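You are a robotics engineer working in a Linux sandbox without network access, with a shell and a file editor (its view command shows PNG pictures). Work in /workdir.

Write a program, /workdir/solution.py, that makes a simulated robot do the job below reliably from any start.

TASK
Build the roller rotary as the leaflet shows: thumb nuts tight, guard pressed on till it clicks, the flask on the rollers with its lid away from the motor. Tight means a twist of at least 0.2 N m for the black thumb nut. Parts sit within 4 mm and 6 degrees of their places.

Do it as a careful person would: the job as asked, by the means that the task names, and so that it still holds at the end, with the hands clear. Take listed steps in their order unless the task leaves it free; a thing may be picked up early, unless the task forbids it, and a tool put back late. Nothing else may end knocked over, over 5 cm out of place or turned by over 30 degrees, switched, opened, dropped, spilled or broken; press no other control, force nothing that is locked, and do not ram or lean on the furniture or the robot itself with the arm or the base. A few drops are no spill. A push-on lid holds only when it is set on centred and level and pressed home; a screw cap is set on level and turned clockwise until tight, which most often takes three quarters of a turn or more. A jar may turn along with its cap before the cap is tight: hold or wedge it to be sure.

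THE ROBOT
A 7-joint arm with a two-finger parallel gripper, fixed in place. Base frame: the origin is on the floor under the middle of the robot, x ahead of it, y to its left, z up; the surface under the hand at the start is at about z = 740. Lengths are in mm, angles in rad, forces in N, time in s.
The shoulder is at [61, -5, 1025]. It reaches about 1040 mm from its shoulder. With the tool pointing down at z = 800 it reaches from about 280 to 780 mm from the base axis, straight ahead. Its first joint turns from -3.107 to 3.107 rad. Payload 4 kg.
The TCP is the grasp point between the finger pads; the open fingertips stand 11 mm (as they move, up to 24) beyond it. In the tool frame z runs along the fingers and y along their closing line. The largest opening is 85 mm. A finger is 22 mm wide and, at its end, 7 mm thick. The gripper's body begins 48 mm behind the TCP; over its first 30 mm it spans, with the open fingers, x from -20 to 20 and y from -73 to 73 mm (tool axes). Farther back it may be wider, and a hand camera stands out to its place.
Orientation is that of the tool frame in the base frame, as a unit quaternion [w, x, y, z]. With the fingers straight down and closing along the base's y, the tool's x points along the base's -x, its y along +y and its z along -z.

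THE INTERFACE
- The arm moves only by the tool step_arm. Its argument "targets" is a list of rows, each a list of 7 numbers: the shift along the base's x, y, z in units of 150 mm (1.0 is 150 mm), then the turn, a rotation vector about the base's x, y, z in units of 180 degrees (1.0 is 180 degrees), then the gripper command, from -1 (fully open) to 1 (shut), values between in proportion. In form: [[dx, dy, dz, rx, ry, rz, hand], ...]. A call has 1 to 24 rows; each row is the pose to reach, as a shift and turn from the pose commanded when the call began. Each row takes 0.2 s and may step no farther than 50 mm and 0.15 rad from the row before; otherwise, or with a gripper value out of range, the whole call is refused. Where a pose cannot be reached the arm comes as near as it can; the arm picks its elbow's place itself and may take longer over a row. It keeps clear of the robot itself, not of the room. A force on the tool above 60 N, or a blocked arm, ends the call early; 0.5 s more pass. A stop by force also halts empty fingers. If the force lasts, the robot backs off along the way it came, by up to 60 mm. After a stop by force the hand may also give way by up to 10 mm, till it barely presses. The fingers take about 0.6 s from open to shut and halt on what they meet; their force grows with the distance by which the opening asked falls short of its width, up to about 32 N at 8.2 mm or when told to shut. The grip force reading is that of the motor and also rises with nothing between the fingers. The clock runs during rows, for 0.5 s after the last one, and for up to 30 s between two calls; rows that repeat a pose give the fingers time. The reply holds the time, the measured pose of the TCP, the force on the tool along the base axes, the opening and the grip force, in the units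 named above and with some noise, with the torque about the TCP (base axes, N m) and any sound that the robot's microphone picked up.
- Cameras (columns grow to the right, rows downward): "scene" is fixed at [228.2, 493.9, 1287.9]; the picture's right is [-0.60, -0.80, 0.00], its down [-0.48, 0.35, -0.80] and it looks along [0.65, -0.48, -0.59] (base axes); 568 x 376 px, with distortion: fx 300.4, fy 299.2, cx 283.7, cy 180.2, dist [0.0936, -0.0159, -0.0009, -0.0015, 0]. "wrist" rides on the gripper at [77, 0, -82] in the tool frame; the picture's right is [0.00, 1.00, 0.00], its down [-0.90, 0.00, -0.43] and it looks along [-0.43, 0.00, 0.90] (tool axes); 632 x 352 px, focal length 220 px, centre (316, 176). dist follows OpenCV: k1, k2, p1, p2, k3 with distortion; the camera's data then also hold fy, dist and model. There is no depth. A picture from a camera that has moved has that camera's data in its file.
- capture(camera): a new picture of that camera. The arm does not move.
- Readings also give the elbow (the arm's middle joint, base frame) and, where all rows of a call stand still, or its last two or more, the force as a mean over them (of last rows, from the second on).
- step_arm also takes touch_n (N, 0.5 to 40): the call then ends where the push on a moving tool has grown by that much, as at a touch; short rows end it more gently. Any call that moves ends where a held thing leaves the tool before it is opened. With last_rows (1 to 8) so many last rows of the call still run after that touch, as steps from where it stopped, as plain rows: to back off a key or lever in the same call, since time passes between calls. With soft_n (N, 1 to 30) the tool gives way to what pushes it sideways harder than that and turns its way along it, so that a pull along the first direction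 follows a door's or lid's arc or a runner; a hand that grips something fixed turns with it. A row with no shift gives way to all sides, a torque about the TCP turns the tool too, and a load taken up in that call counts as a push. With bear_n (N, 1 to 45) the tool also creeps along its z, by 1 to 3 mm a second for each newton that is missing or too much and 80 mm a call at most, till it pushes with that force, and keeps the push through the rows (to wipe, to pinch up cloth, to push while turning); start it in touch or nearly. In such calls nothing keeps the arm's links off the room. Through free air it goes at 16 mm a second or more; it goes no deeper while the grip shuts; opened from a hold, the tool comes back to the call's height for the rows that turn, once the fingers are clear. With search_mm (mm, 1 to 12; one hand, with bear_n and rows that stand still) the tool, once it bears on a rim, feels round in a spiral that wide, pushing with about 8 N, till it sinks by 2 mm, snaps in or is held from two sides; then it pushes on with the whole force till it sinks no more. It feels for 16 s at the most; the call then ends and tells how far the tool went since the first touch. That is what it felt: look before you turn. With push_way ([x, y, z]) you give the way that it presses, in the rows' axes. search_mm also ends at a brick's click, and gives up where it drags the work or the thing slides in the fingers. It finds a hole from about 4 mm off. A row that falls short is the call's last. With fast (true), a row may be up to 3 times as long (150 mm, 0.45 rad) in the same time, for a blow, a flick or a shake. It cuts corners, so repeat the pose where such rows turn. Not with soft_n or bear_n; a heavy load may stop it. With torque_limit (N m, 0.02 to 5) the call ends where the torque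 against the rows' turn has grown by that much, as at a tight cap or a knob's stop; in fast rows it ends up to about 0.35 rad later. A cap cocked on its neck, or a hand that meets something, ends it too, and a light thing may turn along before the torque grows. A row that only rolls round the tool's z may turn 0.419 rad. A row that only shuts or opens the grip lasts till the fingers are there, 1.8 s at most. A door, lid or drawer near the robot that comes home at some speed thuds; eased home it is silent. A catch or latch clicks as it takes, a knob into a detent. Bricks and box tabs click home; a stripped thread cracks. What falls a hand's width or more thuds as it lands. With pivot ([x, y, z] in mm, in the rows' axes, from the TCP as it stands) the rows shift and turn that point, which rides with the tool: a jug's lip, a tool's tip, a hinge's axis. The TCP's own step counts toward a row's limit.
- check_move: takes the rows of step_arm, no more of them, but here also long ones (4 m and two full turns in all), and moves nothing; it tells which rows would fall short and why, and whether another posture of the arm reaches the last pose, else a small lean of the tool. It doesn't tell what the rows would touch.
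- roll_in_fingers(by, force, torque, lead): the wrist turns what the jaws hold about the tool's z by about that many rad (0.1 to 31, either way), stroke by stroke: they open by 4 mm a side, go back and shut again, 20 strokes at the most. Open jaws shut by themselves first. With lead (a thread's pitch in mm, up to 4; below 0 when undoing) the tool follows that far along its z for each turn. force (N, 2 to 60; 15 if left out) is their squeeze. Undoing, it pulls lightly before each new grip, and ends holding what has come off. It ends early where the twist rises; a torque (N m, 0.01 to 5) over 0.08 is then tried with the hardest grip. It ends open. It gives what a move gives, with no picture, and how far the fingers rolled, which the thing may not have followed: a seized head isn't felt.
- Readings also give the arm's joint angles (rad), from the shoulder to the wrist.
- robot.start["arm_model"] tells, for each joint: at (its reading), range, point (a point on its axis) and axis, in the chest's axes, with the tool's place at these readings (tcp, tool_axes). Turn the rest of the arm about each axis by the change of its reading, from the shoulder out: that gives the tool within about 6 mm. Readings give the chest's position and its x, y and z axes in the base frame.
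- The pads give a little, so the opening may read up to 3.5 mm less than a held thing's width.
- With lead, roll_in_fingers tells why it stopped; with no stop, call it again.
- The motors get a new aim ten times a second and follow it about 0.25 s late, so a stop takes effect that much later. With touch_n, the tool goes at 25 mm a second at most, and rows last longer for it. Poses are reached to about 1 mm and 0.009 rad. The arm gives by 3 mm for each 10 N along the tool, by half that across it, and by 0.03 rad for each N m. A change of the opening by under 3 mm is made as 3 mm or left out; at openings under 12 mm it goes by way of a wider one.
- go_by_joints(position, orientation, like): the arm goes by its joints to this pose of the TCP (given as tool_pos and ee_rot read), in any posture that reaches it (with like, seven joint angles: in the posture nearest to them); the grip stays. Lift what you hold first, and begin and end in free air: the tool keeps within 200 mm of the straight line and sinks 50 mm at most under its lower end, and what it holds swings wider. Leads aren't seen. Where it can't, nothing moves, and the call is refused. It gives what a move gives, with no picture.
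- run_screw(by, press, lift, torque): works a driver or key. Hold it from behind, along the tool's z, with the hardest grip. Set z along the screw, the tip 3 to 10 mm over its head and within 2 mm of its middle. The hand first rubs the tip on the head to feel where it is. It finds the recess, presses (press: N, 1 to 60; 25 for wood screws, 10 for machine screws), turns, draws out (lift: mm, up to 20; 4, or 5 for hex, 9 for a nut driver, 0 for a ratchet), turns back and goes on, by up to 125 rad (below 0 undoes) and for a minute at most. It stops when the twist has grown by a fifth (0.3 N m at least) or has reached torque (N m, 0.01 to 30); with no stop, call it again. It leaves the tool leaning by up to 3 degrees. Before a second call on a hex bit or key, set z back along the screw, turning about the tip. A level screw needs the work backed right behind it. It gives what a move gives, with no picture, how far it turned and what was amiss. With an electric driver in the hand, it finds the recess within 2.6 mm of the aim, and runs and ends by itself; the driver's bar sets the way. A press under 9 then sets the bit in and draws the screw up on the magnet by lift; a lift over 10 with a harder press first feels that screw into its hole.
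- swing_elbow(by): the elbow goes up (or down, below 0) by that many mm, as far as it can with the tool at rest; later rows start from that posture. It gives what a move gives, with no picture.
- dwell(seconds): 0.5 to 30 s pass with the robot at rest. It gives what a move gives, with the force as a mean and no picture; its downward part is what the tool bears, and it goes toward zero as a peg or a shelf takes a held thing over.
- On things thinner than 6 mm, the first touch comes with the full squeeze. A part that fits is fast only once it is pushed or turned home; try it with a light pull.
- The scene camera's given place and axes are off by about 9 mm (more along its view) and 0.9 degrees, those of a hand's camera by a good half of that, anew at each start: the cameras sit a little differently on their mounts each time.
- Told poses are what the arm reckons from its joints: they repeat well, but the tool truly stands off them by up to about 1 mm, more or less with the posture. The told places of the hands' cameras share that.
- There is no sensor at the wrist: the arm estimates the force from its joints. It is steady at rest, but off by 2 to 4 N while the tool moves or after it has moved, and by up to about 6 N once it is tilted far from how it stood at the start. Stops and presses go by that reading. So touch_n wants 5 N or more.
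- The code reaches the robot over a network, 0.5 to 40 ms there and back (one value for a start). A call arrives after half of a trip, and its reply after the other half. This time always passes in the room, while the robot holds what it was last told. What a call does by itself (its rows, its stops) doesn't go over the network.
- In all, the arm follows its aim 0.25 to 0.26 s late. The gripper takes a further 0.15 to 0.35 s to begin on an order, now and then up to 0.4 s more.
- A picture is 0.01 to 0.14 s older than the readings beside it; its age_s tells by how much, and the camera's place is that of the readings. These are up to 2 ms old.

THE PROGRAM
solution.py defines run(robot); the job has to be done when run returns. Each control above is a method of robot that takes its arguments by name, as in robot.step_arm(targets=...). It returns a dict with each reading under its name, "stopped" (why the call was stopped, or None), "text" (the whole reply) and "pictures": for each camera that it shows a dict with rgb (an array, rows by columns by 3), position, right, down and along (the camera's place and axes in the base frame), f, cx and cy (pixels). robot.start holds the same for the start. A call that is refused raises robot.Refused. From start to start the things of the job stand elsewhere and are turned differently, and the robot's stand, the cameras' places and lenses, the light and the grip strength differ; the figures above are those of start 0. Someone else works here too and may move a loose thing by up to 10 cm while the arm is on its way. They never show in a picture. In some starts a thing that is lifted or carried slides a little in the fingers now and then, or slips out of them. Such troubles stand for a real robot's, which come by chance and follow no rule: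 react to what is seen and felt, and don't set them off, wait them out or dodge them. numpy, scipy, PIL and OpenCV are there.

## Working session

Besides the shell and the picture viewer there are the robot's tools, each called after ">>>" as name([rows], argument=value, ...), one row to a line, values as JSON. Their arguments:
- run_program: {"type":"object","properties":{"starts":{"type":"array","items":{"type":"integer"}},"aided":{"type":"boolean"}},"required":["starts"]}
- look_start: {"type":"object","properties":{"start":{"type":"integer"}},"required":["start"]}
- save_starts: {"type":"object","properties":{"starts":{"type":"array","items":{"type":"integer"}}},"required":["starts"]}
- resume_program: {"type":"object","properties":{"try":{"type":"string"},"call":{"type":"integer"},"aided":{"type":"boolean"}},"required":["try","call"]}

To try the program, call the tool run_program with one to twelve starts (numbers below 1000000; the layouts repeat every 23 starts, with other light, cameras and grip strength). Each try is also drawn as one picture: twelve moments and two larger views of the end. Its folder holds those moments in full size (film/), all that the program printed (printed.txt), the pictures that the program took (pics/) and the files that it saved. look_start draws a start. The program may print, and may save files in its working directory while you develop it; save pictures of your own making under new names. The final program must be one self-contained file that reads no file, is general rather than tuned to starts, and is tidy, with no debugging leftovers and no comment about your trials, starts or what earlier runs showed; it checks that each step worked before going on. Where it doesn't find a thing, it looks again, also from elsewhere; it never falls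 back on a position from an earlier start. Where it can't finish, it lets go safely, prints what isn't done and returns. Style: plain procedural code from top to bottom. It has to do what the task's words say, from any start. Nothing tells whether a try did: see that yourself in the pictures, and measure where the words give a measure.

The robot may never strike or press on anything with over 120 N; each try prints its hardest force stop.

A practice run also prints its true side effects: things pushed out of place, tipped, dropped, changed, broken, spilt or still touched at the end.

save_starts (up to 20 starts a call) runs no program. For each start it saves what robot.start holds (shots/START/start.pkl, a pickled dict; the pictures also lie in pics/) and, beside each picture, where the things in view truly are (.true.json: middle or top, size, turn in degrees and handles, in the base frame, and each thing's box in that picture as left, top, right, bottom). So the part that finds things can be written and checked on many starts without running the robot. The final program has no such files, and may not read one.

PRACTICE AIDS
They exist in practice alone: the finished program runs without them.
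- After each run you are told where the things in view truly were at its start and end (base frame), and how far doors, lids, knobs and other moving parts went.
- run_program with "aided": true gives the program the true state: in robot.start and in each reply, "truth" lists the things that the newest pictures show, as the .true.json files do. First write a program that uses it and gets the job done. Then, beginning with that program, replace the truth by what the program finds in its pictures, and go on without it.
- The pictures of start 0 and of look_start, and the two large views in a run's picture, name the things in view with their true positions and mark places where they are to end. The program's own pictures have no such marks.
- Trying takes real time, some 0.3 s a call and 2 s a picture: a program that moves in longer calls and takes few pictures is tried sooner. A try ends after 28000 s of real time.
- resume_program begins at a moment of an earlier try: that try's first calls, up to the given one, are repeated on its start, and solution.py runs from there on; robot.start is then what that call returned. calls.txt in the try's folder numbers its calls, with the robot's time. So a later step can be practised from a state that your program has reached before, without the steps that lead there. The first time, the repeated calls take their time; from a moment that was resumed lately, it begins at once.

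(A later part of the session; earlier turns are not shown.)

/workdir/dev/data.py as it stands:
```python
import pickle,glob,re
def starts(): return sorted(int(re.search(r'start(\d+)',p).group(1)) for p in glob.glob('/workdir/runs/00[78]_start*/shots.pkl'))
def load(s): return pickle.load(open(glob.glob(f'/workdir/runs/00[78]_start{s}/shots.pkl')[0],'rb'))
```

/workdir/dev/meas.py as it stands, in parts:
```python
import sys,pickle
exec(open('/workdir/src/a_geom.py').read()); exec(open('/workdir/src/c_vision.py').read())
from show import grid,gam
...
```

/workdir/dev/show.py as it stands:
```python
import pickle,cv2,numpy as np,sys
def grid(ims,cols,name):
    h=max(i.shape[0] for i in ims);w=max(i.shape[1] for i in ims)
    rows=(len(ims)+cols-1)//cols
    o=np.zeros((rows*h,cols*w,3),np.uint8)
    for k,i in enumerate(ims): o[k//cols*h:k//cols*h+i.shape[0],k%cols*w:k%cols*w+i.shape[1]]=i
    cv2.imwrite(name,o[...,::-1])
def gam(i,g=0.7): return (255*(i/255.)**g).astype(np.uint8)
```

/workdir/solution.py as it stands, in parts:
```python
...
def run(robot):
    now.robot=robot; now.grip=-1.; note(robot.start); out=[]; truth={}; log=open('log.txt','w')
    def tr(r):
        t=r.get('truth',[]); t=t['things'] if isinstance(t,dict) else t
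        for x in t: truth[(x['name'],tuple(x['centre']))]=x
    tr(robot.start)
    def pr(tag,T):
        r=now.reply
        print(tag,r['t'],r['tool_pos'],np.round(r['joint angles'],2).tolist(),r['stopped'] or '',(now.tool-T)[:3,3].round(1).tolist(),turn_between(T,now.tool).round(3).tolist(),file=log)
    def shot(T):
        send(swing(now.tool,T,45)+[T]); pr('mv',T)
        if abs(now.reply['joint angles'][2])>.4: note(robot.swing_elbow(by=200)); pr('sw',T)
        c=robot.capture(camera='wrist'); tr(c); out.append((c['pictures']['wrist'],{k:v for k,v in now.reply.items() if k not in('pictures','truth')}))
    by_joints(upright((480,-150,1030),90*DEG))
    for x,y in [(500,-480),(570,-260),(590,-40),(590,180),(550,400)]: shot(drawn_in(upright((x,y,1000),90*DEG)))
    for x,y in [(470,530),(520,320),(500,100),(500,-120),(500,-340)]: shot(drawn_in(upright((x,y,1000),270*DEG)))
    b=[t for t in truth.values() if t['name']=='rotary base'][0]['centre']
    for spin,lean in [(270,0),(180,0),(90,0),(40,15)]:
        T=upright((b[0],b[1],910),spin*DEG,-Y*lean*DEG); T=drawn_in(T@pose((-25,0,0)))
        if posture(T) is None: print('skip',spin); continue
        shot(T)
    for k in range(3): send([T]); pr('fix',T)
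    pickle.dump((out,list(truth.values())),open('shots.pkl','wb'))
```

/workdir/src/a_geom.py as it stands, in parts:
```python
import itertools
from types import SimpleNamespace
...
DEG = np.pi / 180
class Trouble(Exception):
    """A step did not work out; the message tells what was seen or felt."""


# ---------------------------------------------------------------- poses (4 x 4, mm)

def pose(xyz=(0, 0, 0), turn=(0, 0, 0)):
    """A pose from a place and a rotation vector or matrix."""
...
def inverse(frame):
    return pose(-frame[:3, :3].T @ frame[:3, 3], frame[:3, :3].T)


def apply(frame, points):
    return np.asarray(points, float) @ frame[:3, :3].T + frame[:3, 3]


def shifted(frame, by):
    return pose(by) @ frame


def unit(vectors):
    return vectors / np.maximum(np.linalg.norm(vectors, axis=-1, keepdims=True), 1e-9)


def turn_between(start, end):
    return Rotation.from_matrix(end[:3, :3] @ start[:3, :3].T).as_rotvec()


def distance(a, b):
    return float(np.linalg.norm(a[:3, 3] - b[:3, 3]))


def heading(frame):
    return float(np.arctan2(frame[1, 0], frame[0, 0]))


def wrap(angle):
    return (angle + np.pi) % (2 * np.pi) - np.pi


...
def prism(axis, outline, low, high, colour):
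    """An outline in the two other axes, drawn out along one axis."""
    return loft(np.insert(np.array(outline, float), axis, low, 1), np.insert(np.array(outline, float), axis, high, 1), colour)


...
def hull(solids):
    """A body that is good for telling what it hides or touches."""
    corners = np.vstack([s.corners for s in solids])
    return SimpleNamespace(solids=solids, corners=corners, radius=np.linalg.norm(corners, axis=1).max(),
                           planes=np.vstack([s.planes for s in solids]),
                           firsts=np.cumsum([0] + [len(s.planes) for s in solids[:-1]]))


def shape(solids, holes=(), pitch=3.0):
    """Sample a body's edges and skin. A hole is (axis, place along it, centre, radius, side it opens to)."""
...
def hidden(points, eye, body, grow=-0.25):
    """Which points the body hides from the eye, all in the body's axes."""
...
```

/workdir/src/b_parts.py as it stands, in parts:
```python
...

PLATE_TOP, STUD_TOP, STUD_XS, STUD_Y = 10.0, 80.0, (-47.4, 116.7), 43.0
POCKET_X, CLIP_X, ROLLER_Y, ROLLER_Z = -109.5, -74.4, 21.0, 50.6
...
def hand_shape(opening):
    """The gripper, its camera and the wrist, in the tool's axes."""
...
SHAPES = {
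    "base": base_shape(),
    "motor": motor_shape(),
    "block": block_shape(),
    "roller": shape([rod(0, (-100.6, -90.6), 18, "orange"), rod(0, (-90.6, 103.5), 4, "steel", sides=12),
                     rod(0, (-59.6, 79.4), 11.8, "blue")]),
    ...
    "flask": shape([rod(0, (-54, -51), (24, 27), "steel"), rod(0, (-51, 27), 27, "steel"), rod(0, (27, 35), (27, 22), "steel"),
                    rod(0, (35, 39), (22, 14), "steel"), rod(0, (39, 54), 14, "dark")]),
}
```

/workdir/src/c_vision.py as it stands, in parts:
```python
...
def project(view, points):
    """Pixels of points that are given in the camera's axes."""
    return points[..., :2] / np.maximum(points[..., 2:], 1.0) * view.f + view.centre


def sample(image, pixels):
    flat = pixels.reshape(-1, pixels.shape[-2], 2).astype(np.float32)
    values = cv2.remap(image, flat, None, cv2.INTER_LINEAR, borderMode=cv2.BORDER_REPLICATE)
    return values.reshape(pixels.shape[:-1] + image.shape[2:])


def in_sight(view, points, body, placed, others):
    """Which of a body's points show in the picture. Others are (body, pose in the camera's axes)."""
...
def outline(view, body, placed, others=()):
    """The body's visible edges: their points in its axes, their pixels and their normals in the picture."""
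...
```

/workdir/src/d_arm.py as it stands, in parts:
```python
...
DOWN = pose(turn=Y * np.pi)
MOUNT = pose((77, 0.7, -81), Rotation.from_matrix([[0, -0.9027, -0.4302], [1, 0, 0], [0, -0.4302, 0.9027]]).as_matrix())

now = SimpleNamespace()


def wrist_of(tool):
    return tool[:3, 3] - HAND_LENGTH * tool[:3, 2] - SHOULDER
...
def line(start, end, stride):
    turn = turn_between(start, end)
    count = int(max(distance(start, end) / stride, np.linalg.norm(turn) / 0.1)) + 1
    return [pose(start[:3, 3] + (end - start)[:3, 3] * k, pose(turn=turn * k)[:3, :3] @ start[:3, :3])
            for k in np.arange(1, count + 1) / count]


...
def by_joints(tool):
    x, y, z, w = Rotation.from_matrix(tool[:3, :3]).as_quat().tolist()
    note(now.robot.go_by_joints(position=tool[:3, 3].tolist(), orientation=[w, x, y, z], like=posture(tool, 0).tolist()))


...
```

View /workdir/dev/a.png

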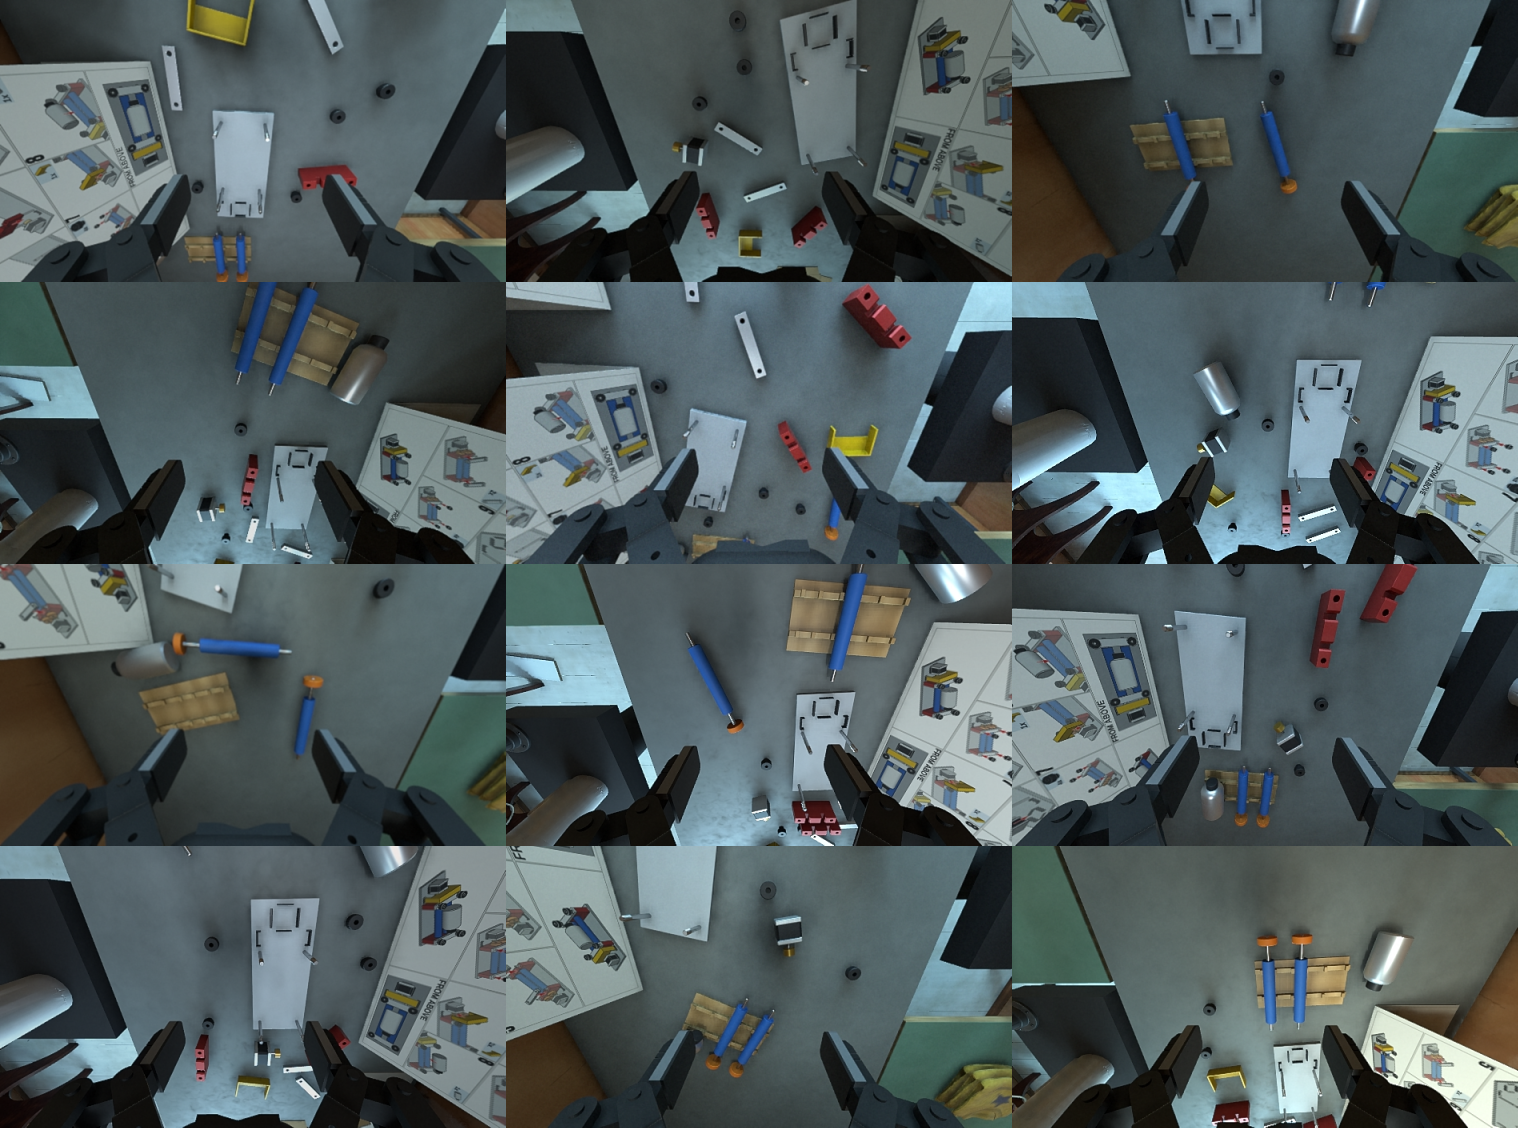

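```bash
cd /workdir && python - <<'E'
import re
s=open('src/a_geom.py').read()
s=s.replace('''    """A step did not work out; the message tells what was seen or felt."""
''','''    """A step did not work out; the message tells what was seen or felt."""


now = SimpleNamespace()  # the robot, its newest readings, and what is known of the room
''')
open('src/a_geom.py','w').write(s)
s=open('src/d_arm.py').read()
s=s.replace("now = SimpleNamespace()\n\n\n","\n").replace("as_matrix())\n\n\ndef wrist_of","as_matrix())\n\n\ndef wrist_of")
open('src/d_arm.py','w').write(s)
E
cat > dev/env.py <<'E'
import sys,pickle,time,glob
for f in sorted(glob.glob('/workdir/src/*.py')): exec(compile(open(f).read(),f,'exec'))
from show import grid,gam
from data import starts,load
np.set_printoptions(suppress=True,precision=2,linewidth=170)
def rectv(v,frame,w,h,s,g=.7):
    cam=v.told@now.lens
    a,b=np.meshgrid((np.arange(int(w*s))+.5)/s-w/2,(np.arange(int(h*s))+.5)/s-h/2)
    q=project(v,apply(inverse(cam)@frame,np.stack([a,-b,0*a],-1))).astype(np.float32)
    im=gam(cv2.remap(v.rgb,q,None,cv2.INTER_CUBIC),g); st=10 if s>2.5 else 50
    for k in range(-int(w/2/st)*st,int(w/2)+1,st):
        x=int((k+w/2)*s); cv2.line(im,(x,0),(x,10),(255,255,0)); cv2.putText(im,str(k),(x-8,22),0,.35,(255,255,0))
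    for k in range(-int(h/2/st)*st,int(h/2)+1,st):
        y=int((h/2-k)*s); cv2.line(im,(0,y),(10,y),(255,255,0)); cv2.putText(im,str(k),(12,y+4),0,.35,(255,255,0))
    return im
def overlay(v,items,s=3,crop=True,g=.7,mask=False):
    im=gam(v.rgb,g)
    if mask: im[...,0][~v.clear]=np.minimum(im[...,0][~v.clear].astype(int)+60,255)
    im=cv2.resize(im,None,fx=s,fy=s,interpolation=cv2.INTER_CUBIC); allp=[np.zeros((0,2))]
    for body,where in items:
        _,px,_=outline(v,body,inverse(v.told@now.lens)@where); allp.append(px)
        for p in px: cv2.circle(im,tuple(np.rint(((p+.5)*s-.5)*16).astype(int)),12,(0,255,0),-1,cv2.LINE_AA,4)
    allp=np.vstack(allp)
    if crop and len(allp):
        lo=np.maximum(allp.min(0)-12,0)*s; hi=(allp.max(0)+12)*s
        im=im[int(lo[1]):int(hi[1]),int(lo[0]):int(hi[0])]
    return im
NAMES={'rotary base':'base','drive motor':'motor','bearing block':'block','keeper bar':'bar','blue roller':'roller','steel flask':'flask','black thumb nut':'nut','wheel guard':'guard','roller rest':'rest','rotary leaflet':'leaflet'}
E
cat >> src/c_vision.py <<'E'


# ---------------------------------------------------------------- pictures

def make_view(picture, opening):
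    """A picture of the hand camera, with what is needed to compare shapes with it."""
    axes = Rotation.from_matrix(np.array([picture["right"], picture["down"], picture["along"]]).T).as_matrix()
    rgb = np.ascontiguousarray(picture["rgb"], np.uint8)
    view = SimpleNamespace(told=pose(picture["position"], axes), f=picture["f"], rgb=rgb, opening=opening,
                           centre=np.array([picture["cx"], picture["cy"]]) - 0.5, size=np.array(rgb.shape[1::-1]),
                           image=cv2.GaussianBlur(rgb.astype(np.float32), (0, 0), 0.6))
    mask_hand(view)
    return view


def cover(view, mask, body, placed, margin):
    """Clear a mask where a body stands in the picture."""
    for solid in body.solids:
        seen = apply(placed, solid.corners)
        near, far = seen[seen[:, 2] < 10], seen[seen[:, 2] >= 10]
        cuts = [a + (b - a) * (10 - a[2]) / (b[2] - a[2]) for a in near for b in far]
        if len(far):
            ring = cv2.convexHull(np.rint(project(view, np.vstack([far] + cuts))).astype(np.int32))
            cv2.fillConvexPoly(mask, ring, 0)
            cv2.polylines(mask, [ring], True, 0, 2 * margin + 1)


def mask_hand(view):
    mask = np.ones(view.size[::-1], np.uint8)
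    fingers = hull(hand_shape(view.opening).solids[:7])
    cover(view, mask, fingers, inverse(MOUNT @ now.lens), 3 if now.calibrated else 20)
    view.clear = mask > 0


def camera(view):
    return view.told @ now.lens


def edge_field(image, floor=25):
    """Edges as vectors whose length is the edge's clearness and whose angle is twice its normal's."""
    dx, dy = (cv2.Sobel(image, -1, k, 1 - k) / 4 for k in (1, 0))
    field = np.dstack([(dx * dx - dy * dy).sum(2), 2 * (dx * dy).sum(2)])
    size = np.maximum(np.linalg.norm(field, axis=2, keepdims=True), 1e-6)
    contrast = np.sqrt(size) / (np.linalg.norm(image, axis=2, keepdims=True) + floor)
    return field / size * np.clip((contrast - 0.03) / 0.15, 0, 1)
E
cat > src/e_find.py <<'E'
# ---------------------------------------------------------------- finding things on the table

CELL = 3.0


def plan_view(views, window, level, screens):
    """Edges and colours that the pictures agree on in a level plane, on a grid over the window (x0, x1, y0, y1)."""
    xs, ys = np.arange(window[0], window[1], CELL / 2), np.arange(window[2], window[3], CELL / 2)
    grid = np.stack([*np.meshgrid(xs, ys), np.full((len(ys), len(xs)), level)], -1)
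    total, weights = 0, 1e-3
    for view in views:
        to_camera = inverse(camera(view))
        mask = view.clear.astype(np.uint8)
        for body, where in screens:
            cover(view, mask, body, to_camera @ where, 2)
        seen = apply(to_camera, grid).astype(np.float32)
        pixels = project(view, seen).astype(np.float32)
        steep = (camera(view)[2, 3] - level) / np.linalg.norm(seen, axis=2)
        weight = cv2.remap(mask, pixels, None, cv2.INTER_NEAREST) * (seen[..., 2] > 30) * steep ** 4
        image = sample(view.image, pixels)
        total = total + np.dstack([edge_field(image), image]) * weight[..., None]
        weights = weights + weight[..., None]
    return cv2.resize((total / weights).astype(np.float32), None, fx=0.5, fy=0.5, interpolation=cv2.INTER_AREA)
E
cd dev && cat > t1.py <<'E'
from env import *
now.lens=np.eye(4); now.calibrated=False
ims=[]
for s in [0,5]:
    sh,tr=load(s); V=[make_view(p,85) for p,r in sh]
    t=time.time(); m=plan_view(V[:10],(280,1000,-600,700),750,[]); print(time.time()-t)
    e=np.linalg.norm(m[...,:2],axis=2); a=np.arctan2(m[...,1],m[...,0])
    hsv=np.dstack([(a/np.pi*90+90),255*np.ones_like(e),np.clip(e*400,0,255)]).astype(np.uint8)
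    ims+=[cv2.cvtColor(hsv,cv2.COLOR_HSV2RGB),gam(m[...,2:].astype(np.uint8))]
grid([cv2.resize(i,None,fx=1.5,fy=1.5) for i in ims],4,'a.png')
E
python t1.py
```

```text
0.7384569644927979
0.7639553546905518
```

View /workdir/dev/a.png

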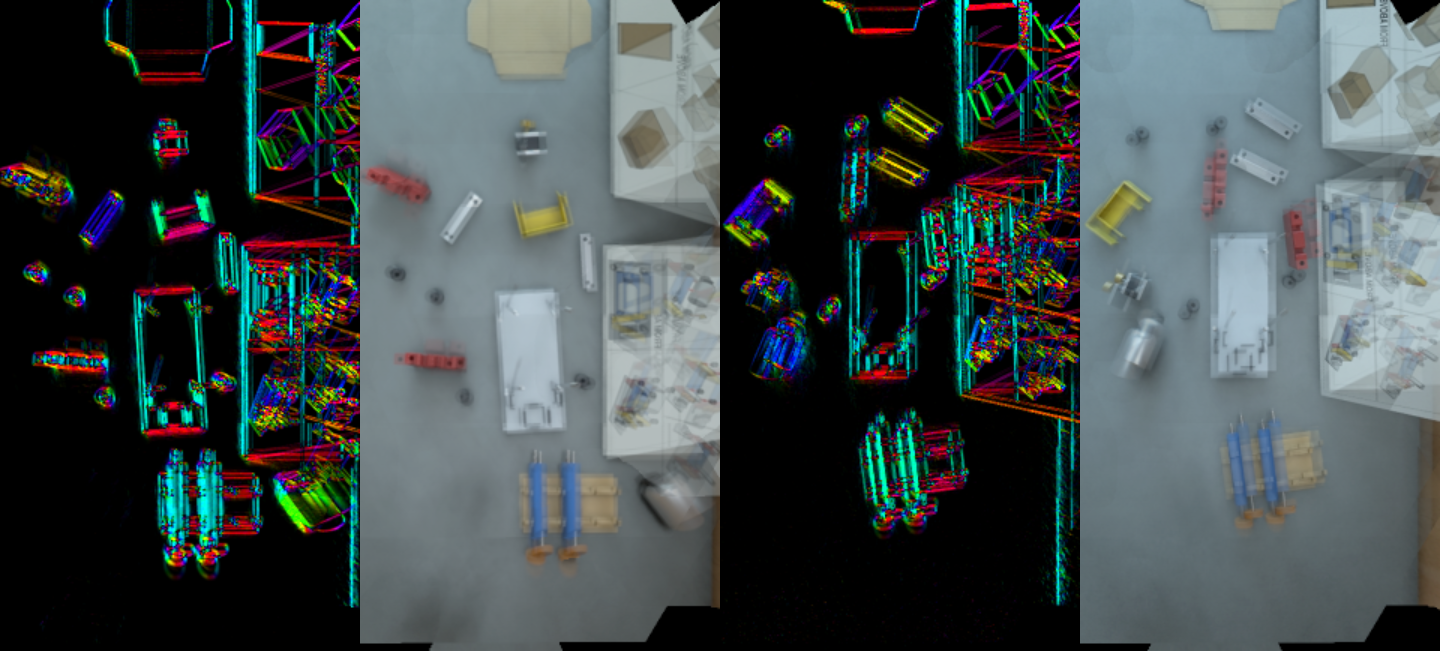

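```bash
cd /workdir && cat >> src/e_find.py <<'E'


def sweep(plan, body, lying, window, turns, count):
    """The likeliest poses of a body that lies so, by comparing its top edges with the plan view at every place and turn."""
    eye = inverse(lying)[:3, 3] + 5000 * lying[2, :3]
    up = np.sort([body.left @ lying[2, :3], body.right @ lying[2, :3]], axis=0)
    tangents = body.tangents @ lying[:3, :3].T
    keep = (up[1] > 0.1) & (body.crease | (up[0] < 0.1)) & (np.abs(tangents[:, 2]) < 0.5) & ~hidden(body.points, eye, body)
    every = max(1, keep.sum() // 70)
    points, tangents = apply(lying, body.points[keep])[::every], tangents[keep][::every]
    normals = np.arctan2(tangents[:, 0], -tangents[:, 1])
    pad = int(np.linalg.norm(points[:, :2], axis=1).max() / CELL) + 2
    levels = np.rint(points[:, 2] / 10) * 10
    fields = {z: [np.pad(cv2.GaussianBlur(plan(TABLE + z)[..., k], (0, 0), 0.8), pad) for k in (0, 1)] for z in set(levels)}
    rows, columns = plan(TABLE + levels[0]).shape[:2]
    best, best_turn = np.zeros((2, rows, columns), np.float32)
    for turn in turns:
        score = np.zeros_like(best)
        cells = np.rint(apply(pose(turn=Z * turn), points) / CELL).astype(int) + pad
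        for (i, j, _), z, angle in zip(cells, levels, 2 * (normals + turn)):
            for field, share in zip(fields[z], (np.cos(angle), np.sin(angle))):
                score += np.float32(share / len(points)) * field[j:j + rows, i:i + columns]
        best_turn[score > best] = turn
        best = np.maximum(best, score)
    peaks = np.argwhere((best == cv2.dilate(best, np.ones((7, 7)))) & (best > 0.06))
    peaks = sorted(peaks, key=lambda p: -best[tuple(p)])[:count]
    return [(best[j, i], pose((window[0] + (i + 0.25) * CELL, window[2] + (j + 0.25) * CELL, TABLE), Z * best_turn[j, i]) @ lying)
            for j, i in peaks]
E
sed -i 's/^PLATE_TOP, STUD_TOP, STUD_XS/TABLE = 740.0\nPLATE_TOP, STUD_TOP, STUD_XS/' src/b_parts.py
sed -i 's/^import itertools/import functools\nimport itertools/' src/a_geom.py
cd dev && cat > t1.py <<'E'
from env import *
out={}
for s in starts():
    now.lens=np.eye(4); now.calibrated=False
    sh,tr=load(s); V=[make_view(p,85) for p,r in sh]; t=time.time()
    b=[x for x in tr if x['name']=='rotary base'][0]
    W=(380,900,-300,420); found=[]
    for half in (V[:5],V[5:10]):
        plan=functools.cache(lambda z: plan_view(half,W,z,[]))
        c=sweep(plan,shape(SHAPES['base'].solids[:1]),np.eye(4),W,np.arange(0,180,2.5)*DEG,3)
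        found.append(c[0][1]); print('   ',[(round(float(a),2),(p[:2,3]-b['centre'][:2]).round().tolist(),round(wrap(2*(heading(p)-b['yaw']*DEG))/2/DEG,1)) for a,p in c[:2]])
    mid=shifted(found[0],(found[1]-found[0])[:3,3]/2)
    if abs(wrap(heading(mid)-b['yaw']*DEG))>1: mid=mid@pose(turn=Z*np.pi)
    now.lens=pose(V[0].told[:3,:3].T@(found[1]-found[0])[:3,3]/2)
    def cal(views,B,reaches):
        L=now.lens
        P=lambda x: shifted(B@pose(turn=Z*x[8]),(x[6],x[7],0))
        x,met=fit(lambda x:[(v,SHAPES['base'],inverse(v.told@L@pose(x[:3],x[3:6]))@P(x),()) for v in views],[6]*3+[.012]*3+[5,5,.03],reaches)
        now.lens=L@pose(x[:3],x[3:6]); now.calibrated=True
        for v in V: mask_hand(v)
        return P(x),met
    B,met=cal(V[:10],mid,[8,6,4,3,2,2]); l1=now.lens
    print(s,'survey',now.lens[:3,3],turn_between(np.eye(4),now.lens)/DEG,B[:2,3]-b['centre'][:2],round(met,2),round(time.time()-t,1))
    B,met=cal(V,B,[4,3,2,2])
    print(s,'all   ',now.lens[:3,3],turn_between(np.eye(4),now.lens)/DEG,B[:2,3]-b['centre'][:2],round(met,2),round(time.time()-t,1))
    out[s]=(now.lens,B)
pickle.dump(out,open('cal.pkl','wb'))
E
python t1.py
```

```text
    [(0.57, [-4.0, -5.0], 0.5), (0.45, [206.0, -92.0], 3.0)]
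    [(0.56, [5.0, 1.0], 0.5), (0.4, [215.0, -95.0], 3.0)]
0 survey [-2.68  1.86  5.59] [ 0.01 -0.18 -0.09] [ 0.49 -0.64] 0.79 0.8
0 all    [-2.38  0.73  5.55] [-0.12 -0.21 -0.09] [ 0.32 -0.4 ] 0.81 1.0
    [(0.57, [-3.0, -3.0], -0.5), (0.38, [198.0, -108.0], -8.0)]
    [(0.58, [3.0, -0.0], -0.5), (0.39, [-3.0, 27.0], -0.5)]
1 survey [-1.26  2.44 -2.99] [ 0.03 -0.29 -0.23] [ 0.36 -0.69] 0.87 0.8
1 all    [-1.23  1.68 -3.18] [-0.06 -0.3  -0.22] [ 0.32 -0.62] 0.86 1.0
    [(0.62, [-4.0, -1.0], 0.0), (0.39, [-4.0, -55.0], 0.0)]
    [(0.61, [14.0, -1.0], 0.0), (0.37, [14.0, -52.0], 0.0)]
2 survey [-6.2  -3.88  6.74] [-0.35 -0.27  0.18] [ 1.36 -0.91] 0.75 0.8
2 all    [-6.2  -4.11  6.81] [-0.4  -0.26  0.17] [ 1.25 -0.75] 0.78 1.0
    [(0.53, [2.0, -0.0], -0.5), (0.32, [5.0, 42.0], -0.5)]
    [(0.53, [2.0, -3.0], -0.5), (0.36, [218.0, 93.0], 2.0)]
3 survey [1.55 0.85 2.55] [ 0.51  0.05 -0.62] [ 0.88 -1.45] 0.85 0.8
3 all    [ 0.98 -0.77  2.91] [ 0.3   0.15 -0.59] [ 0.66 -1.39] 0.84 1.0
    [(0.51, [-2.0, -2.0], -1.0), (0.34, [-14.0, -47.0], -1.0)]
    [(0.53, [-2.0, 4.0], -1.0), (0.36, [-17.0, -47.0], -1.0)]
4 survey [-2.06  6.88 -2.78] [0.65 0.14 0.35] [-0.69 -1.2 ] 0.79 0.8
4 all    [-1.77  7.29 -3.14] [0.72 0.1  0.36] [-0.45 -1.17] 0.82 1.0
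    [(0.42, [-8.0, 6.0], 0.0), (0.35, [205.0, 51.0], -2.5)]
    [(0.44, [7.0, -6.0], 0.0), (0.37, [223.0, -78.0], -2.5)]
5 survey [ -6.1   -0.32 -12.26] [ 0.4  -0.43 -0.53] [-0.49 -0.89] 0.86 0.8
5 all    [ -5.38  -1.65 -11.82] [ 0.22 -0.52 -0.58] [-0.66 -0.57] 0.86 1.0
    [(0.6, [-2.0, -7.0], -0.5), (0.39, [172.0, -88.0], 14.5)]
    [(0.65, [1.0, 5.0], -0.5), (0.47, [-8.0, -22.0], -0.5)]
6 survey [ 2.54  5.92 -0.61] [ 0.03 -0.5  -0.23] [ 0.55 -0.65] 0.75 0.8
6 all    [ 3.07  5.92 -0.9 ] [ 0.05 -0.56 -0.27] [ 0.44 -0.72] 0.78 1.0
    [(0.58, [-1.0, 9.0], 0.5), (0.39, [2.0, -42.0], 0.5)]
    [(0.56, [2.0, -6.0], 0.5), (0.38, [2.0, -63.0], 0.5)]
7 survey [-3.6  -3.1  -1.45] [0.59 0.33 0.46] [ 0.02 -0.34] 0.77 0.8
7 all    [-2.87 -3.44 -1.75] [0.55 0.22 0.46] [-0.11 -0.35] 0.81 1.0
    [(0.57, [-2.0, -6.0], -0.0), (0.36, [1.0, 27.0], -0.0)]
    [(0.5, [10.0, 3.0], -0.0), (0.32, [16.0, 177.0], 5.0)]
8 survey [-0.91  3.18  6.49] [ 0.21 -0.52 -0.53] [ 1.18 -1.24] 0.82 0.8
8 all    [-0.27  2.58  6.86] [ 0.16 -0.6  -0.59] [ 0.54 -1.11] 0.83 1.0
    [(0.45, [9.0, 2.0], -1.0), (0.4, [273.0, -52.0], -1.0)]
    [(0.44, [-6.0, -1.0], 1.5), (0.34, [255.0, 80.0], -1.0)]
9 survey [ 4.39 -0.8  -7.92] [-0.11  0.38 -0.16] [ 0.43 -0.27] 0.91 0.9
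9 all    [ 4.33 -1.69 -7.52] [-0.22  0.39 -0.13] [ 0.43 -0.26] 0.88 1.0
    [(0.55, [-0.0, 7.0], 0.5), (0.35, [12.0, 58.0], 0.5)]
    [(0.61, [3.0, -8.0], 0.5), (0.45, [-3.0, -32.0], 0.5)]
10 survey [-0.69 -5.93 -0.93] [ 0.19  0.06 -0.36] [0.89 0.25] 0.85 0.8
10 all    [-0.31 -6.45 -0.98] [ 0.13  0.01 -0.39] [0.58 0.13] 0.85 1.0
    [(0.56, [-0.0, 8.0], 0.0), (0.46, [210.0, 128.0], -5.0)]
    [(0.58, [-3.0, -7.0], 0.0), (0.35, [-6.0, 29.0], 0.0)]
11 survey [ 1.19 -2.07 -6.03] [ 0.63 -0.07 -0.08] [-0.27 -0.64] 0.82 0.8
11 all    [ 1.59 -2.97 -6.2 ] [ 0.53 -0.12 -0.1 ] [-0.26 -0.6 ] 0.83 1.0
    [(0.56, [-3.0, -9.0], -0.0), (0.36, [189.0, 75.0], 17.5)]
    [(0.55, [3.0, 6.0], -0.0), (0.37, [-9.0, -42.0], -0.0)]
13 survey [-5.15  5.48  1.83] [-0.19  0.24 -0.44] [0.46 0.58] 0.77 0.9
13 all    [-5.44  4.75  1.54] [-0.3   0.28 -0.36] [0.58 0.45] 0.79 1.0
    [(0.51, [2.0, -0.0], -1.0), (0.36, [122.0, 132.0], 4.0)]
    [(0.5, [-7.0, 3.0], -1.0), (0.36, [110.0, 12.0], 1.5)]
20 survey [ 3.68  6.02 -7.42] [ 0.72 -0.08  0.28] [-0.61  1.23] 0.77 0.8
20 all    [ 4.7   5.55 -8.19] [ 0.67 -0.23  0.24] [-0.57  1.04] 0.78 1.0
```

```bash
cd /workdir/dev && cat >> env.py <<'E'
def setup(s):
    cal=pickle.load(open('/workdir/dev/cal.pkl','rb')); now.lens,B=cal[s]; now.calibrated=True
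    sh,tr=load(s); V=[make_view(p,85) for p,r in sh]; T={}
    for x in tr:
        k=NAMES.get(x['name']) or ('leaflet' if 'leaflet' in x['name'] else None)
        if k: T.setdefault(k,[]).append(x)
    return V,T,B
def tpose(k,x):
    P=pose(x['centre'],Z*x['yaw']*DEG)
    if k=='guard': return pose(x['centre'],Z*(x['yaw']+180)*DEG)@pose(turn=-Y*90*DEG)@pose((0,0,-33))
    if k in('base','block','nut','rest','leaflet'): P[2,3]=740
    return P
E
cat > t2.py <<'E'
from env import *
V,T,B=setup(1)
L=tpose('leaflet',[x for x in T['leaflet'] if 'rotary' in x['name']][0]); R=tpose('rest',T['rest'][0])
side=pose(turn=np.array([[0,0,1],[1,0,0],[0,1,0]]))
ims=[rectv(V[5],L@pose((-210,0,130))@side,300,300,2.4),rectv(V[1],L@pose((210,0,130))@side,300,300,2.4)]
V,T,B=setup(7);R=tpose('rest',T['rest'][0])
ims+=[rectv(V[6],R@pose((0,0,6),Z*np.pi/2),220,150,3.3),rectv(V[4],R@pose((0,0,6),Z*np.pi/2),220,150,3.3)]
grid(ims,2,'a.png')
E
python t2.py
```

```text
(no output)
```

View /workdir/dev/a.png

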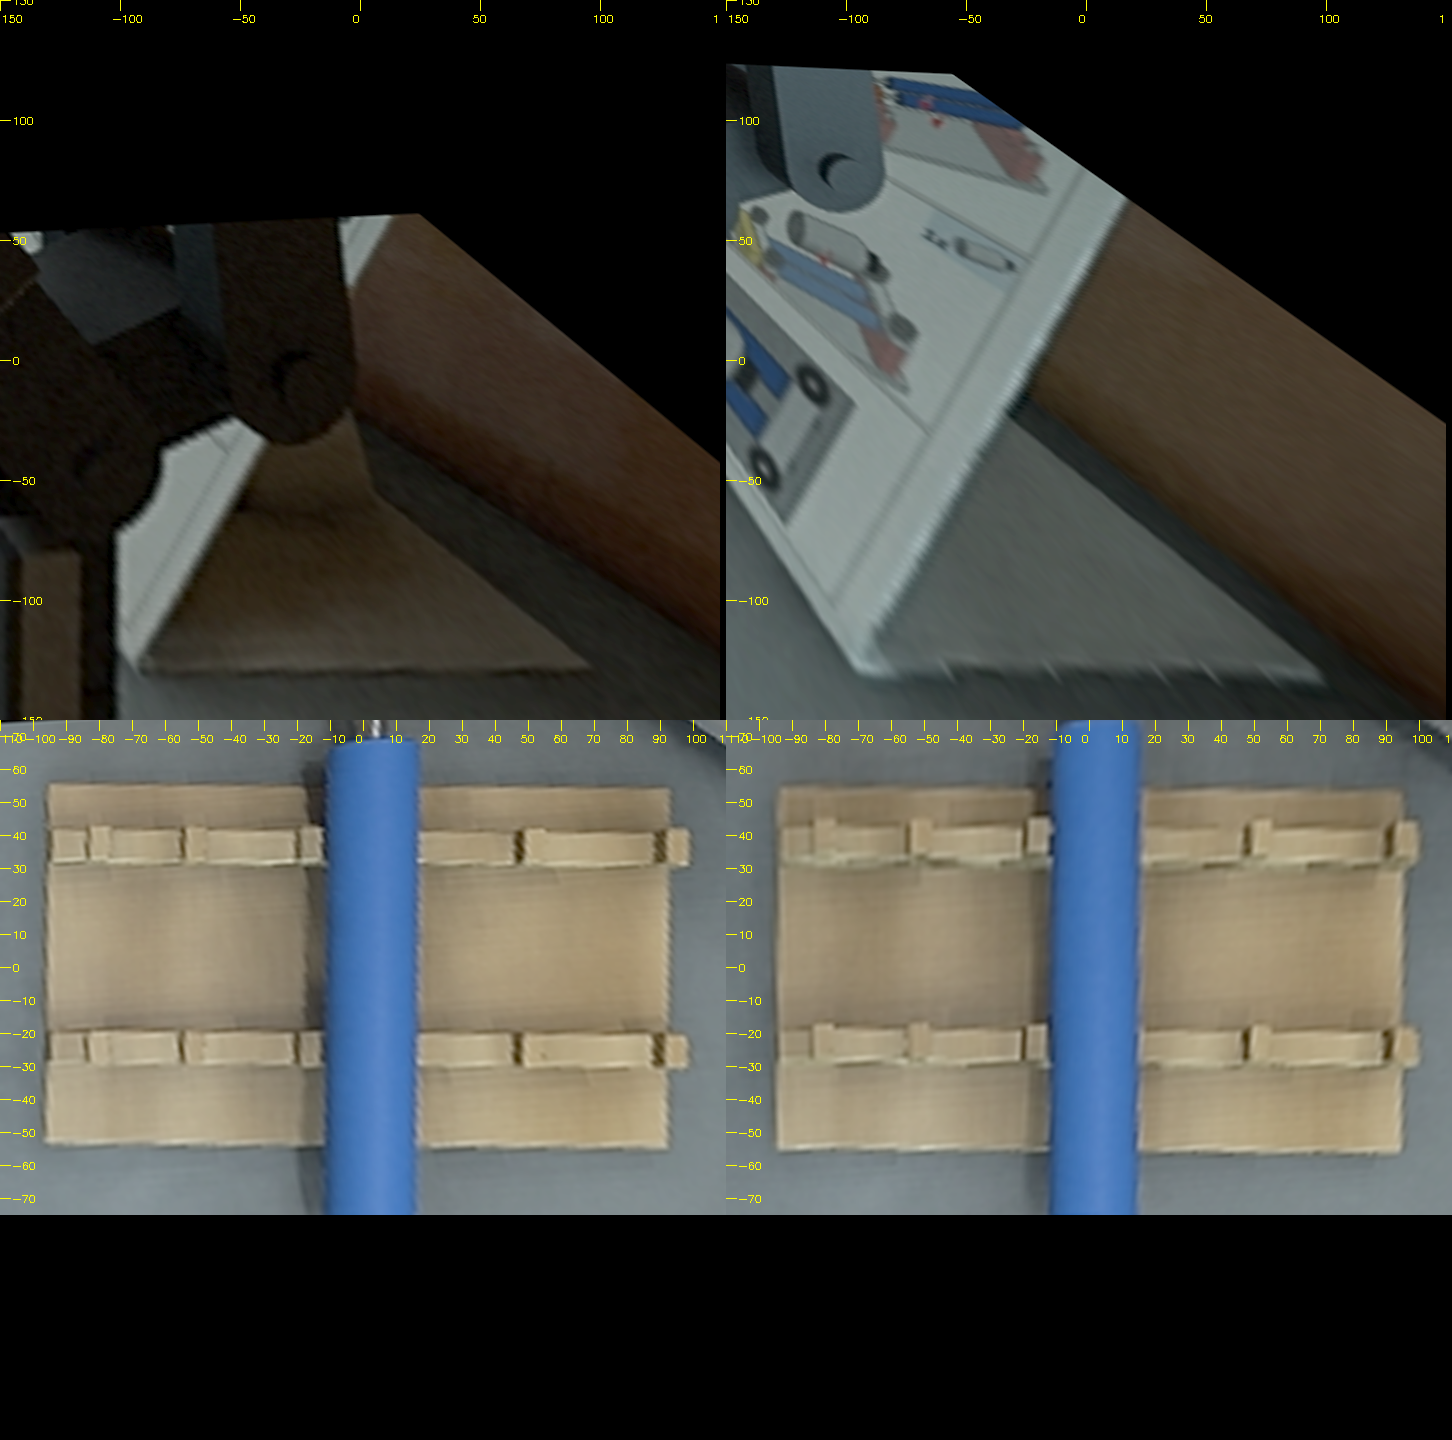

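```bash
cd /workdir && python - <<'E'
s=open('src/b_parts.py').read()
s=s.replace('''rod(0, (39, 54), 14, "dark")]),
''','''rod(0, (39, 54), 14, "dark")]),
    "rest": shape([box((-55, 55), (-95, 95), (0, 5), "wood"), box((-41, 41), (-95, 95), (5, 18), "wood")], pitch=4.0),
    "leaflet": shape([prism(0, [(-96, 0), (96, 0), (58, 265), (56, 265)], -210, 210, "paper")], pitch=8.0),
''')
open('src/b_parts.py','w').write(s)
E
cd dev && cat > t3.py <<'E'
from env import *
def nud(P,x): return pose(P[:3,3]+x[:3],x[3:6])@pose(turn=P[:3,:3])
def near(V,P,n=3):
    def q(v):
        c=inverse(camera(v))@P; px=project(v,c[:3,3]); 
        ok=c[2,3]>30 and (px>10).all() and (px<v.size-10).all() and v.clear[int(px[1]),int(px[0])]
        return np.linalg.norm(c[:3,3]) if ok else 1e9
    return [v for v in sorted(V,key=q)[:n] if q(v)<1e9]
cols={}; res={}; ims=[]
for s in starts():
    V,T,B=setup(s)
    for k,xs in T.items():
        for x in xs:
            P=tpose(k,x); vs=near(V,P,4) if k!='leaflet' else V[:10]
            if not vs: print('unseen',s,k); continue
            sp=[3,3,2,.002,.002,.03] if k not in('roller','flask') else [3,3,3,.05,.05,.05]
            d,met=fit(lambda d:[(v,SHAPES[k],inverse(camera(v))@nud(P,d),()) for v in vs],sp,[3,2,2])
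            Q=nud(P,d); res.setdefault(k,[]).append(np.r_[P[:3,:3].T@d[:3],d[5]/DEG,met])
            if k=='flask' and s in(0,3,5,8,10,6,11,9): ims.append(cv2.resize(overlay(vs[0],[(SHAPES[k],Q)],4),(380,380)))
            for v in vs:
                b=SHAPES[k]; pl=inverse(camera(v))@Q
                ok=in_sight(v,b.skin,b,pl,())&((unit(inverse(pl)[:3,3]-b.skin)*b.skin_normals).sum(1)>.4)
                if ok.sum()<3: continue
                c=sample(v.image,project(v,apply(pl,b.skin[ok])))
                a=np.arange(24)*np.pi/12; ring=np.c_[Q[0,3]+(b.radius+8)*np.cos(a),Q[1,3]+(b.radius+8)*np.sin(a),740+0*a]
                ref=np.median(sample(v.image,project(v,apply(inverse(camera(v)),ring))),0)
                for n in set(b.colours[ok]): cols.setdefault((k,n),[]).append(np.median(c[b.colours[ok]==n],0)/ref)
for k,r in res.items(): r=np.array(r); print(k,'mean',r.mean(0),'sd',r.std(0),'minmet',r[:,-1].min().round(2))
for k,c in cols.items():
    c=np.array(c); hsv=cv2.cvtColor(c[None].astype(np.float32),cv2.COLOR_RGB2HSV)[0]; h=hsv[:,0]; h=np.where(h>300,h-360,h)
    print(k[0],k[1],len(c),'h',np.percentile(h,[2,50,98]).round(),'s',np.percentile(hsv[:,1],[2,50,98]),'v',np.percentile(hsv[:,2],[2,50,98]))
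grid(ims,4,'a.png')
E
python t3.py
```

```text
base mean [ 0.49  0.15  0.01 -0.04  0.85] sd [0.52 0.54 0.15 0.22 0.01] minmet 0.81
motor mean [-1.19 -0.08  0.23  0.08  0.36] sd [1.58 0.81 1.85 0.43 0.07] minmet 0.26
block mean [-0.1   0.04 -1.23  0.    0.89] sd [0.46 0.84 0.38 0.27 0.04] minmet 0.8
bar mean [ 0.21  0.1  -1.36 -0.03  0.86] sd [0.61 0.84 0.6  0.26 0.07] minmet 0.71
roller mean [-0.63  0.16 -1.17 -0.21  0.79] sd [0.62 0.64 0.62 0.27 0.05] minmet 0.61
flask mean [-0.51  0.05 -1.78  0.13  0.85] sd [0.61 0.88 0.87 0.44 0.06] minmet 0.71
nut mean [ 0.08  0.13 -1.13  0.01  0.92] sd [0.59 0.75 0.43 0.05 0.04] minmet 0.75
guard mean [-1.23  0.03 -0.28  0.07  0.74] sd [0.56 1.   0.66 0.24 0.24] minmet 0.14
leaflet mean [ 0.13  1.16  1.61 -0.01  0.86] sd [0.89 0.82 0.73 0.25 0.07] minmet 0.75
rest mean [ 0.58  0.51 -0.97 -0.15  0.5 ] sd [0.78 0.77 0.72 0.26 0.05] minmet 0.42
base dark 56 h [-34. 219. 267.] s [0.02 0.09 0.25] v [0.44 0.55 0.66]
base steel 56 h [-45. 225. 293.] s [0.01 0.04 0.09] v [0.88 1.05 1.21]
base grey 56 h [-55. 243. 291.] s [0.01 0.03 0.08] v [1.38 1.53 1.76]
motor dark 56 h [-47. 214. 285.] s [0.02 0.07 0.19] v [0.42 0.68 1.19]
motor steel 42 h [30. 35. 42.] s [0.47 0.66 0.74] v [0.95 1.66 2.73]
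motor brass 53 h [-33.  41. 246.] s [0.   0.09 0.64] v [0.66 1.02 1.3 ]
motor grey 56 h [-45.  30. 294.] s [0.02 0.07 0.26] v [0.47 0.72 1.18]
block red 109 h [-1.  1.  3.] s [0.54 0.7  0.82] v [0.43 1.32 1.81]
bar grey 103 h [-28.   7. 267.] s [0.02 0.09 0.28] v [1.45 1.83 2.63]
roller steel 111 h [-48.   8. 290.] s [0.02 0.14 0.33] v [0.7  1.   1.56]
roller blue 111 h [216. 218. 221.] s [0.65 0.72 0.77] v [1.23 1.61 1.87]
roller orange 83 h [12. 25. 29.] s [0.58 0.78 0.85] v [1.09 1.75 2.14]
flask dark 44 h [-45. 204. 280.] s [0.04 0.12 0.23] v [0.23 0.43 0.9 ]
flask steel 49 h [-45.   9. 270.] s [0.03 0.12 0.32] v [0.9  1.28 1.68]
nut dark 222 h [-53. 212. 297.] s [0.02 0.04 0.22] v [0.21 0.49 0.71]
guard yellow 55 h [36. 43. 54.] s [0.35 0.78 0.87] v [0.92 1.49 2.07]
leaflet paper 132 h [-26.  46. 286.] s [0.01 0.09 0.51] v [0.67 1.35 2.69]
rest wood 56 h [-54.  27. 169.] s [0.04 0.29 0.45] v [0.88 1.32 1.67]
```

View /workdir/dev/a.png

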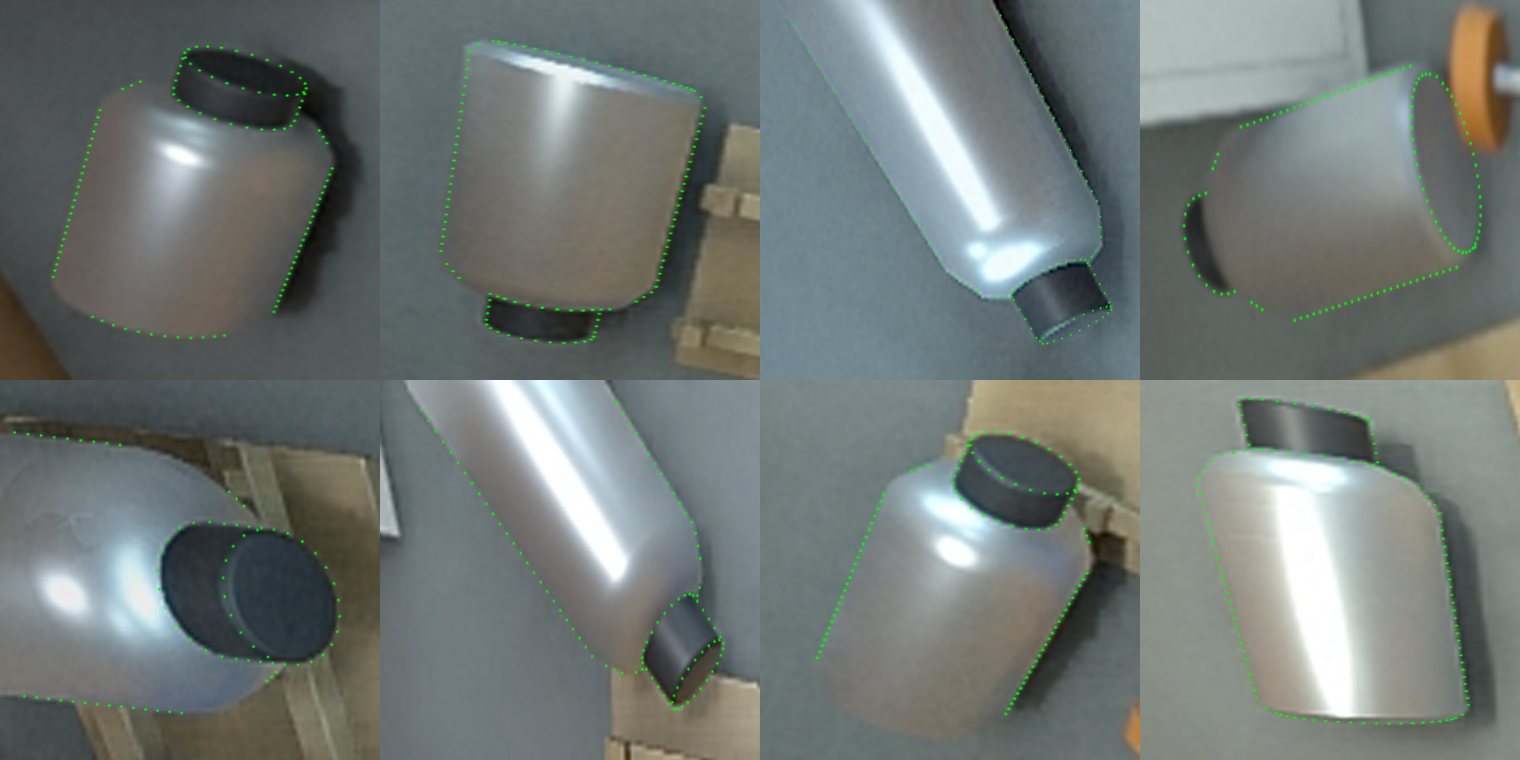

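```bash
cd /workdir/dev && sed -i "s/    if k in('base','block'/    if k=='motor': P=P@pose((-12,0,0))\n    if k in('base','block'/" env.py && cat >> env.py <<'E'
def nud(P,x): return pose(P[:3,3]+x[:3],x[3:6])@pose(turn=P[:3,:3])
def near(V,P,n=3):
    def q(v):
        c=inverse(camera(v))@P; px=project(v,c[:3,3]); 
        ok=c[2,3]>30 and (px>10).all() and (px<v.size-10).all() and v.clear[int(px[1]),int(px[0])]
        return np.linalg.norm(c[:3,3]) if ok else 1e9
    return [v for v in sorted(V,key=q)[:n] if q(v)<1e9]
E
cat > t4.py <<'E'
from env import *
S=SHAPES['base'].solids
def grp(f): return shape([s for s in S[1:] if f(s.corners.mean(0),s.colour)])
G={'plate':shape(S[:1]),'pocket':grp(lambda c,k:k=='dark' and c[0]<-84 and abs(c[1])<30),'clips':grp(lambda c,k:k=='dark' and abs(c[1])>30)}
for i,x in enumerate(STUD_XS):
    for s in BOTH: G[f'stud{i}{s}']=grp(lambda c,k:k=='steel' and abs(c[0]-x)<3 and c[1]*s>0)
res={}
for s in starts():
    V,T,B=setup(s); vs=V[10:]+near(V[:10],B,4)
    for k,b in G.items():
        d,met=fit(lambda d:[(v,b,inverse(camera(v))@B@pose(d),[(SHAPES['base'],inverse(camera(v))@B@pose((0,0,-1)))] if 0 else ()) for v in vs],[2,2,2],[3,2,2])
        res.setdefault(k,[]).append(np.r_[d,met])
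    for k in('nut','bar','block','motor'):
        for x in T[k]:
            P=tpose(k,x)
            if distance(P,B)>230: continue
            d,met=fit(lambda d:[(v,SHAPES[k],inverse(camera(v))@nud(P,d),()) for v in vs],[3,3,2,.002,.002,.03],[3,2,2]); res.setdefault(k,[]).append(np.r_[d[:3],met])
for k,r in res.items(): r=np.array(r); print(k,len(r),'mean',r.mean(0),'sd',r.std(0))
V,T,B=setup(9)
grid([overlay(V[11],[(SHAPES['base'],B)],4),overlay(V[13],[(SHAPES['base'],B)],4)],2,'a.png')
E
python t4.py
```

```text
plate 14 mean [-0.05 -0.01  0.05  0.9 ] sd [0.13 0.03 0.08 0.04]
pocket 14 mean [-0.05 -0.02  0.49  0.76] sd [0.23 0.05 0.25 0.02]
clips 14 mean [-0.04  0.01 -0.41  0.71] sd [0.13 0.06 0.26 0.02]
stud0-1 14 mean [ 0.02  0.01 -0.61  0.84] sd [0.14 0.08 0.28 0.04]
stud01 14 mean [-0.04  0.03 -0.53  0.78] sd [0.12 0.11 0.28 0.04]
stud1-1 14 mean [ 0.14 -0.06 -0.42  0.86] sd [0.15 0.06 0.31 0.05]
stud11 14 mean [ 0.35  0.08 -0.59  0.85] sd [0.26 0.07 0.28 0.04]
nut 31 mean [-0.08  0.01 -1.3   0.92] sd [0.74 0.68 0.44 0.02]
bar 5 mean [-0.07 -0.08 -1.25  0.89] sd [0.43 0.76 0.28 0.05]
block 10 mean [-0.06 -0.36 -1.29  0.88] sd [0.73 0.34 0.29 0.05]
motor 6 mean [ 0.11 -0.46 -1.59  0.83] sd [0.74 0.48 0.44 0.02]
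```

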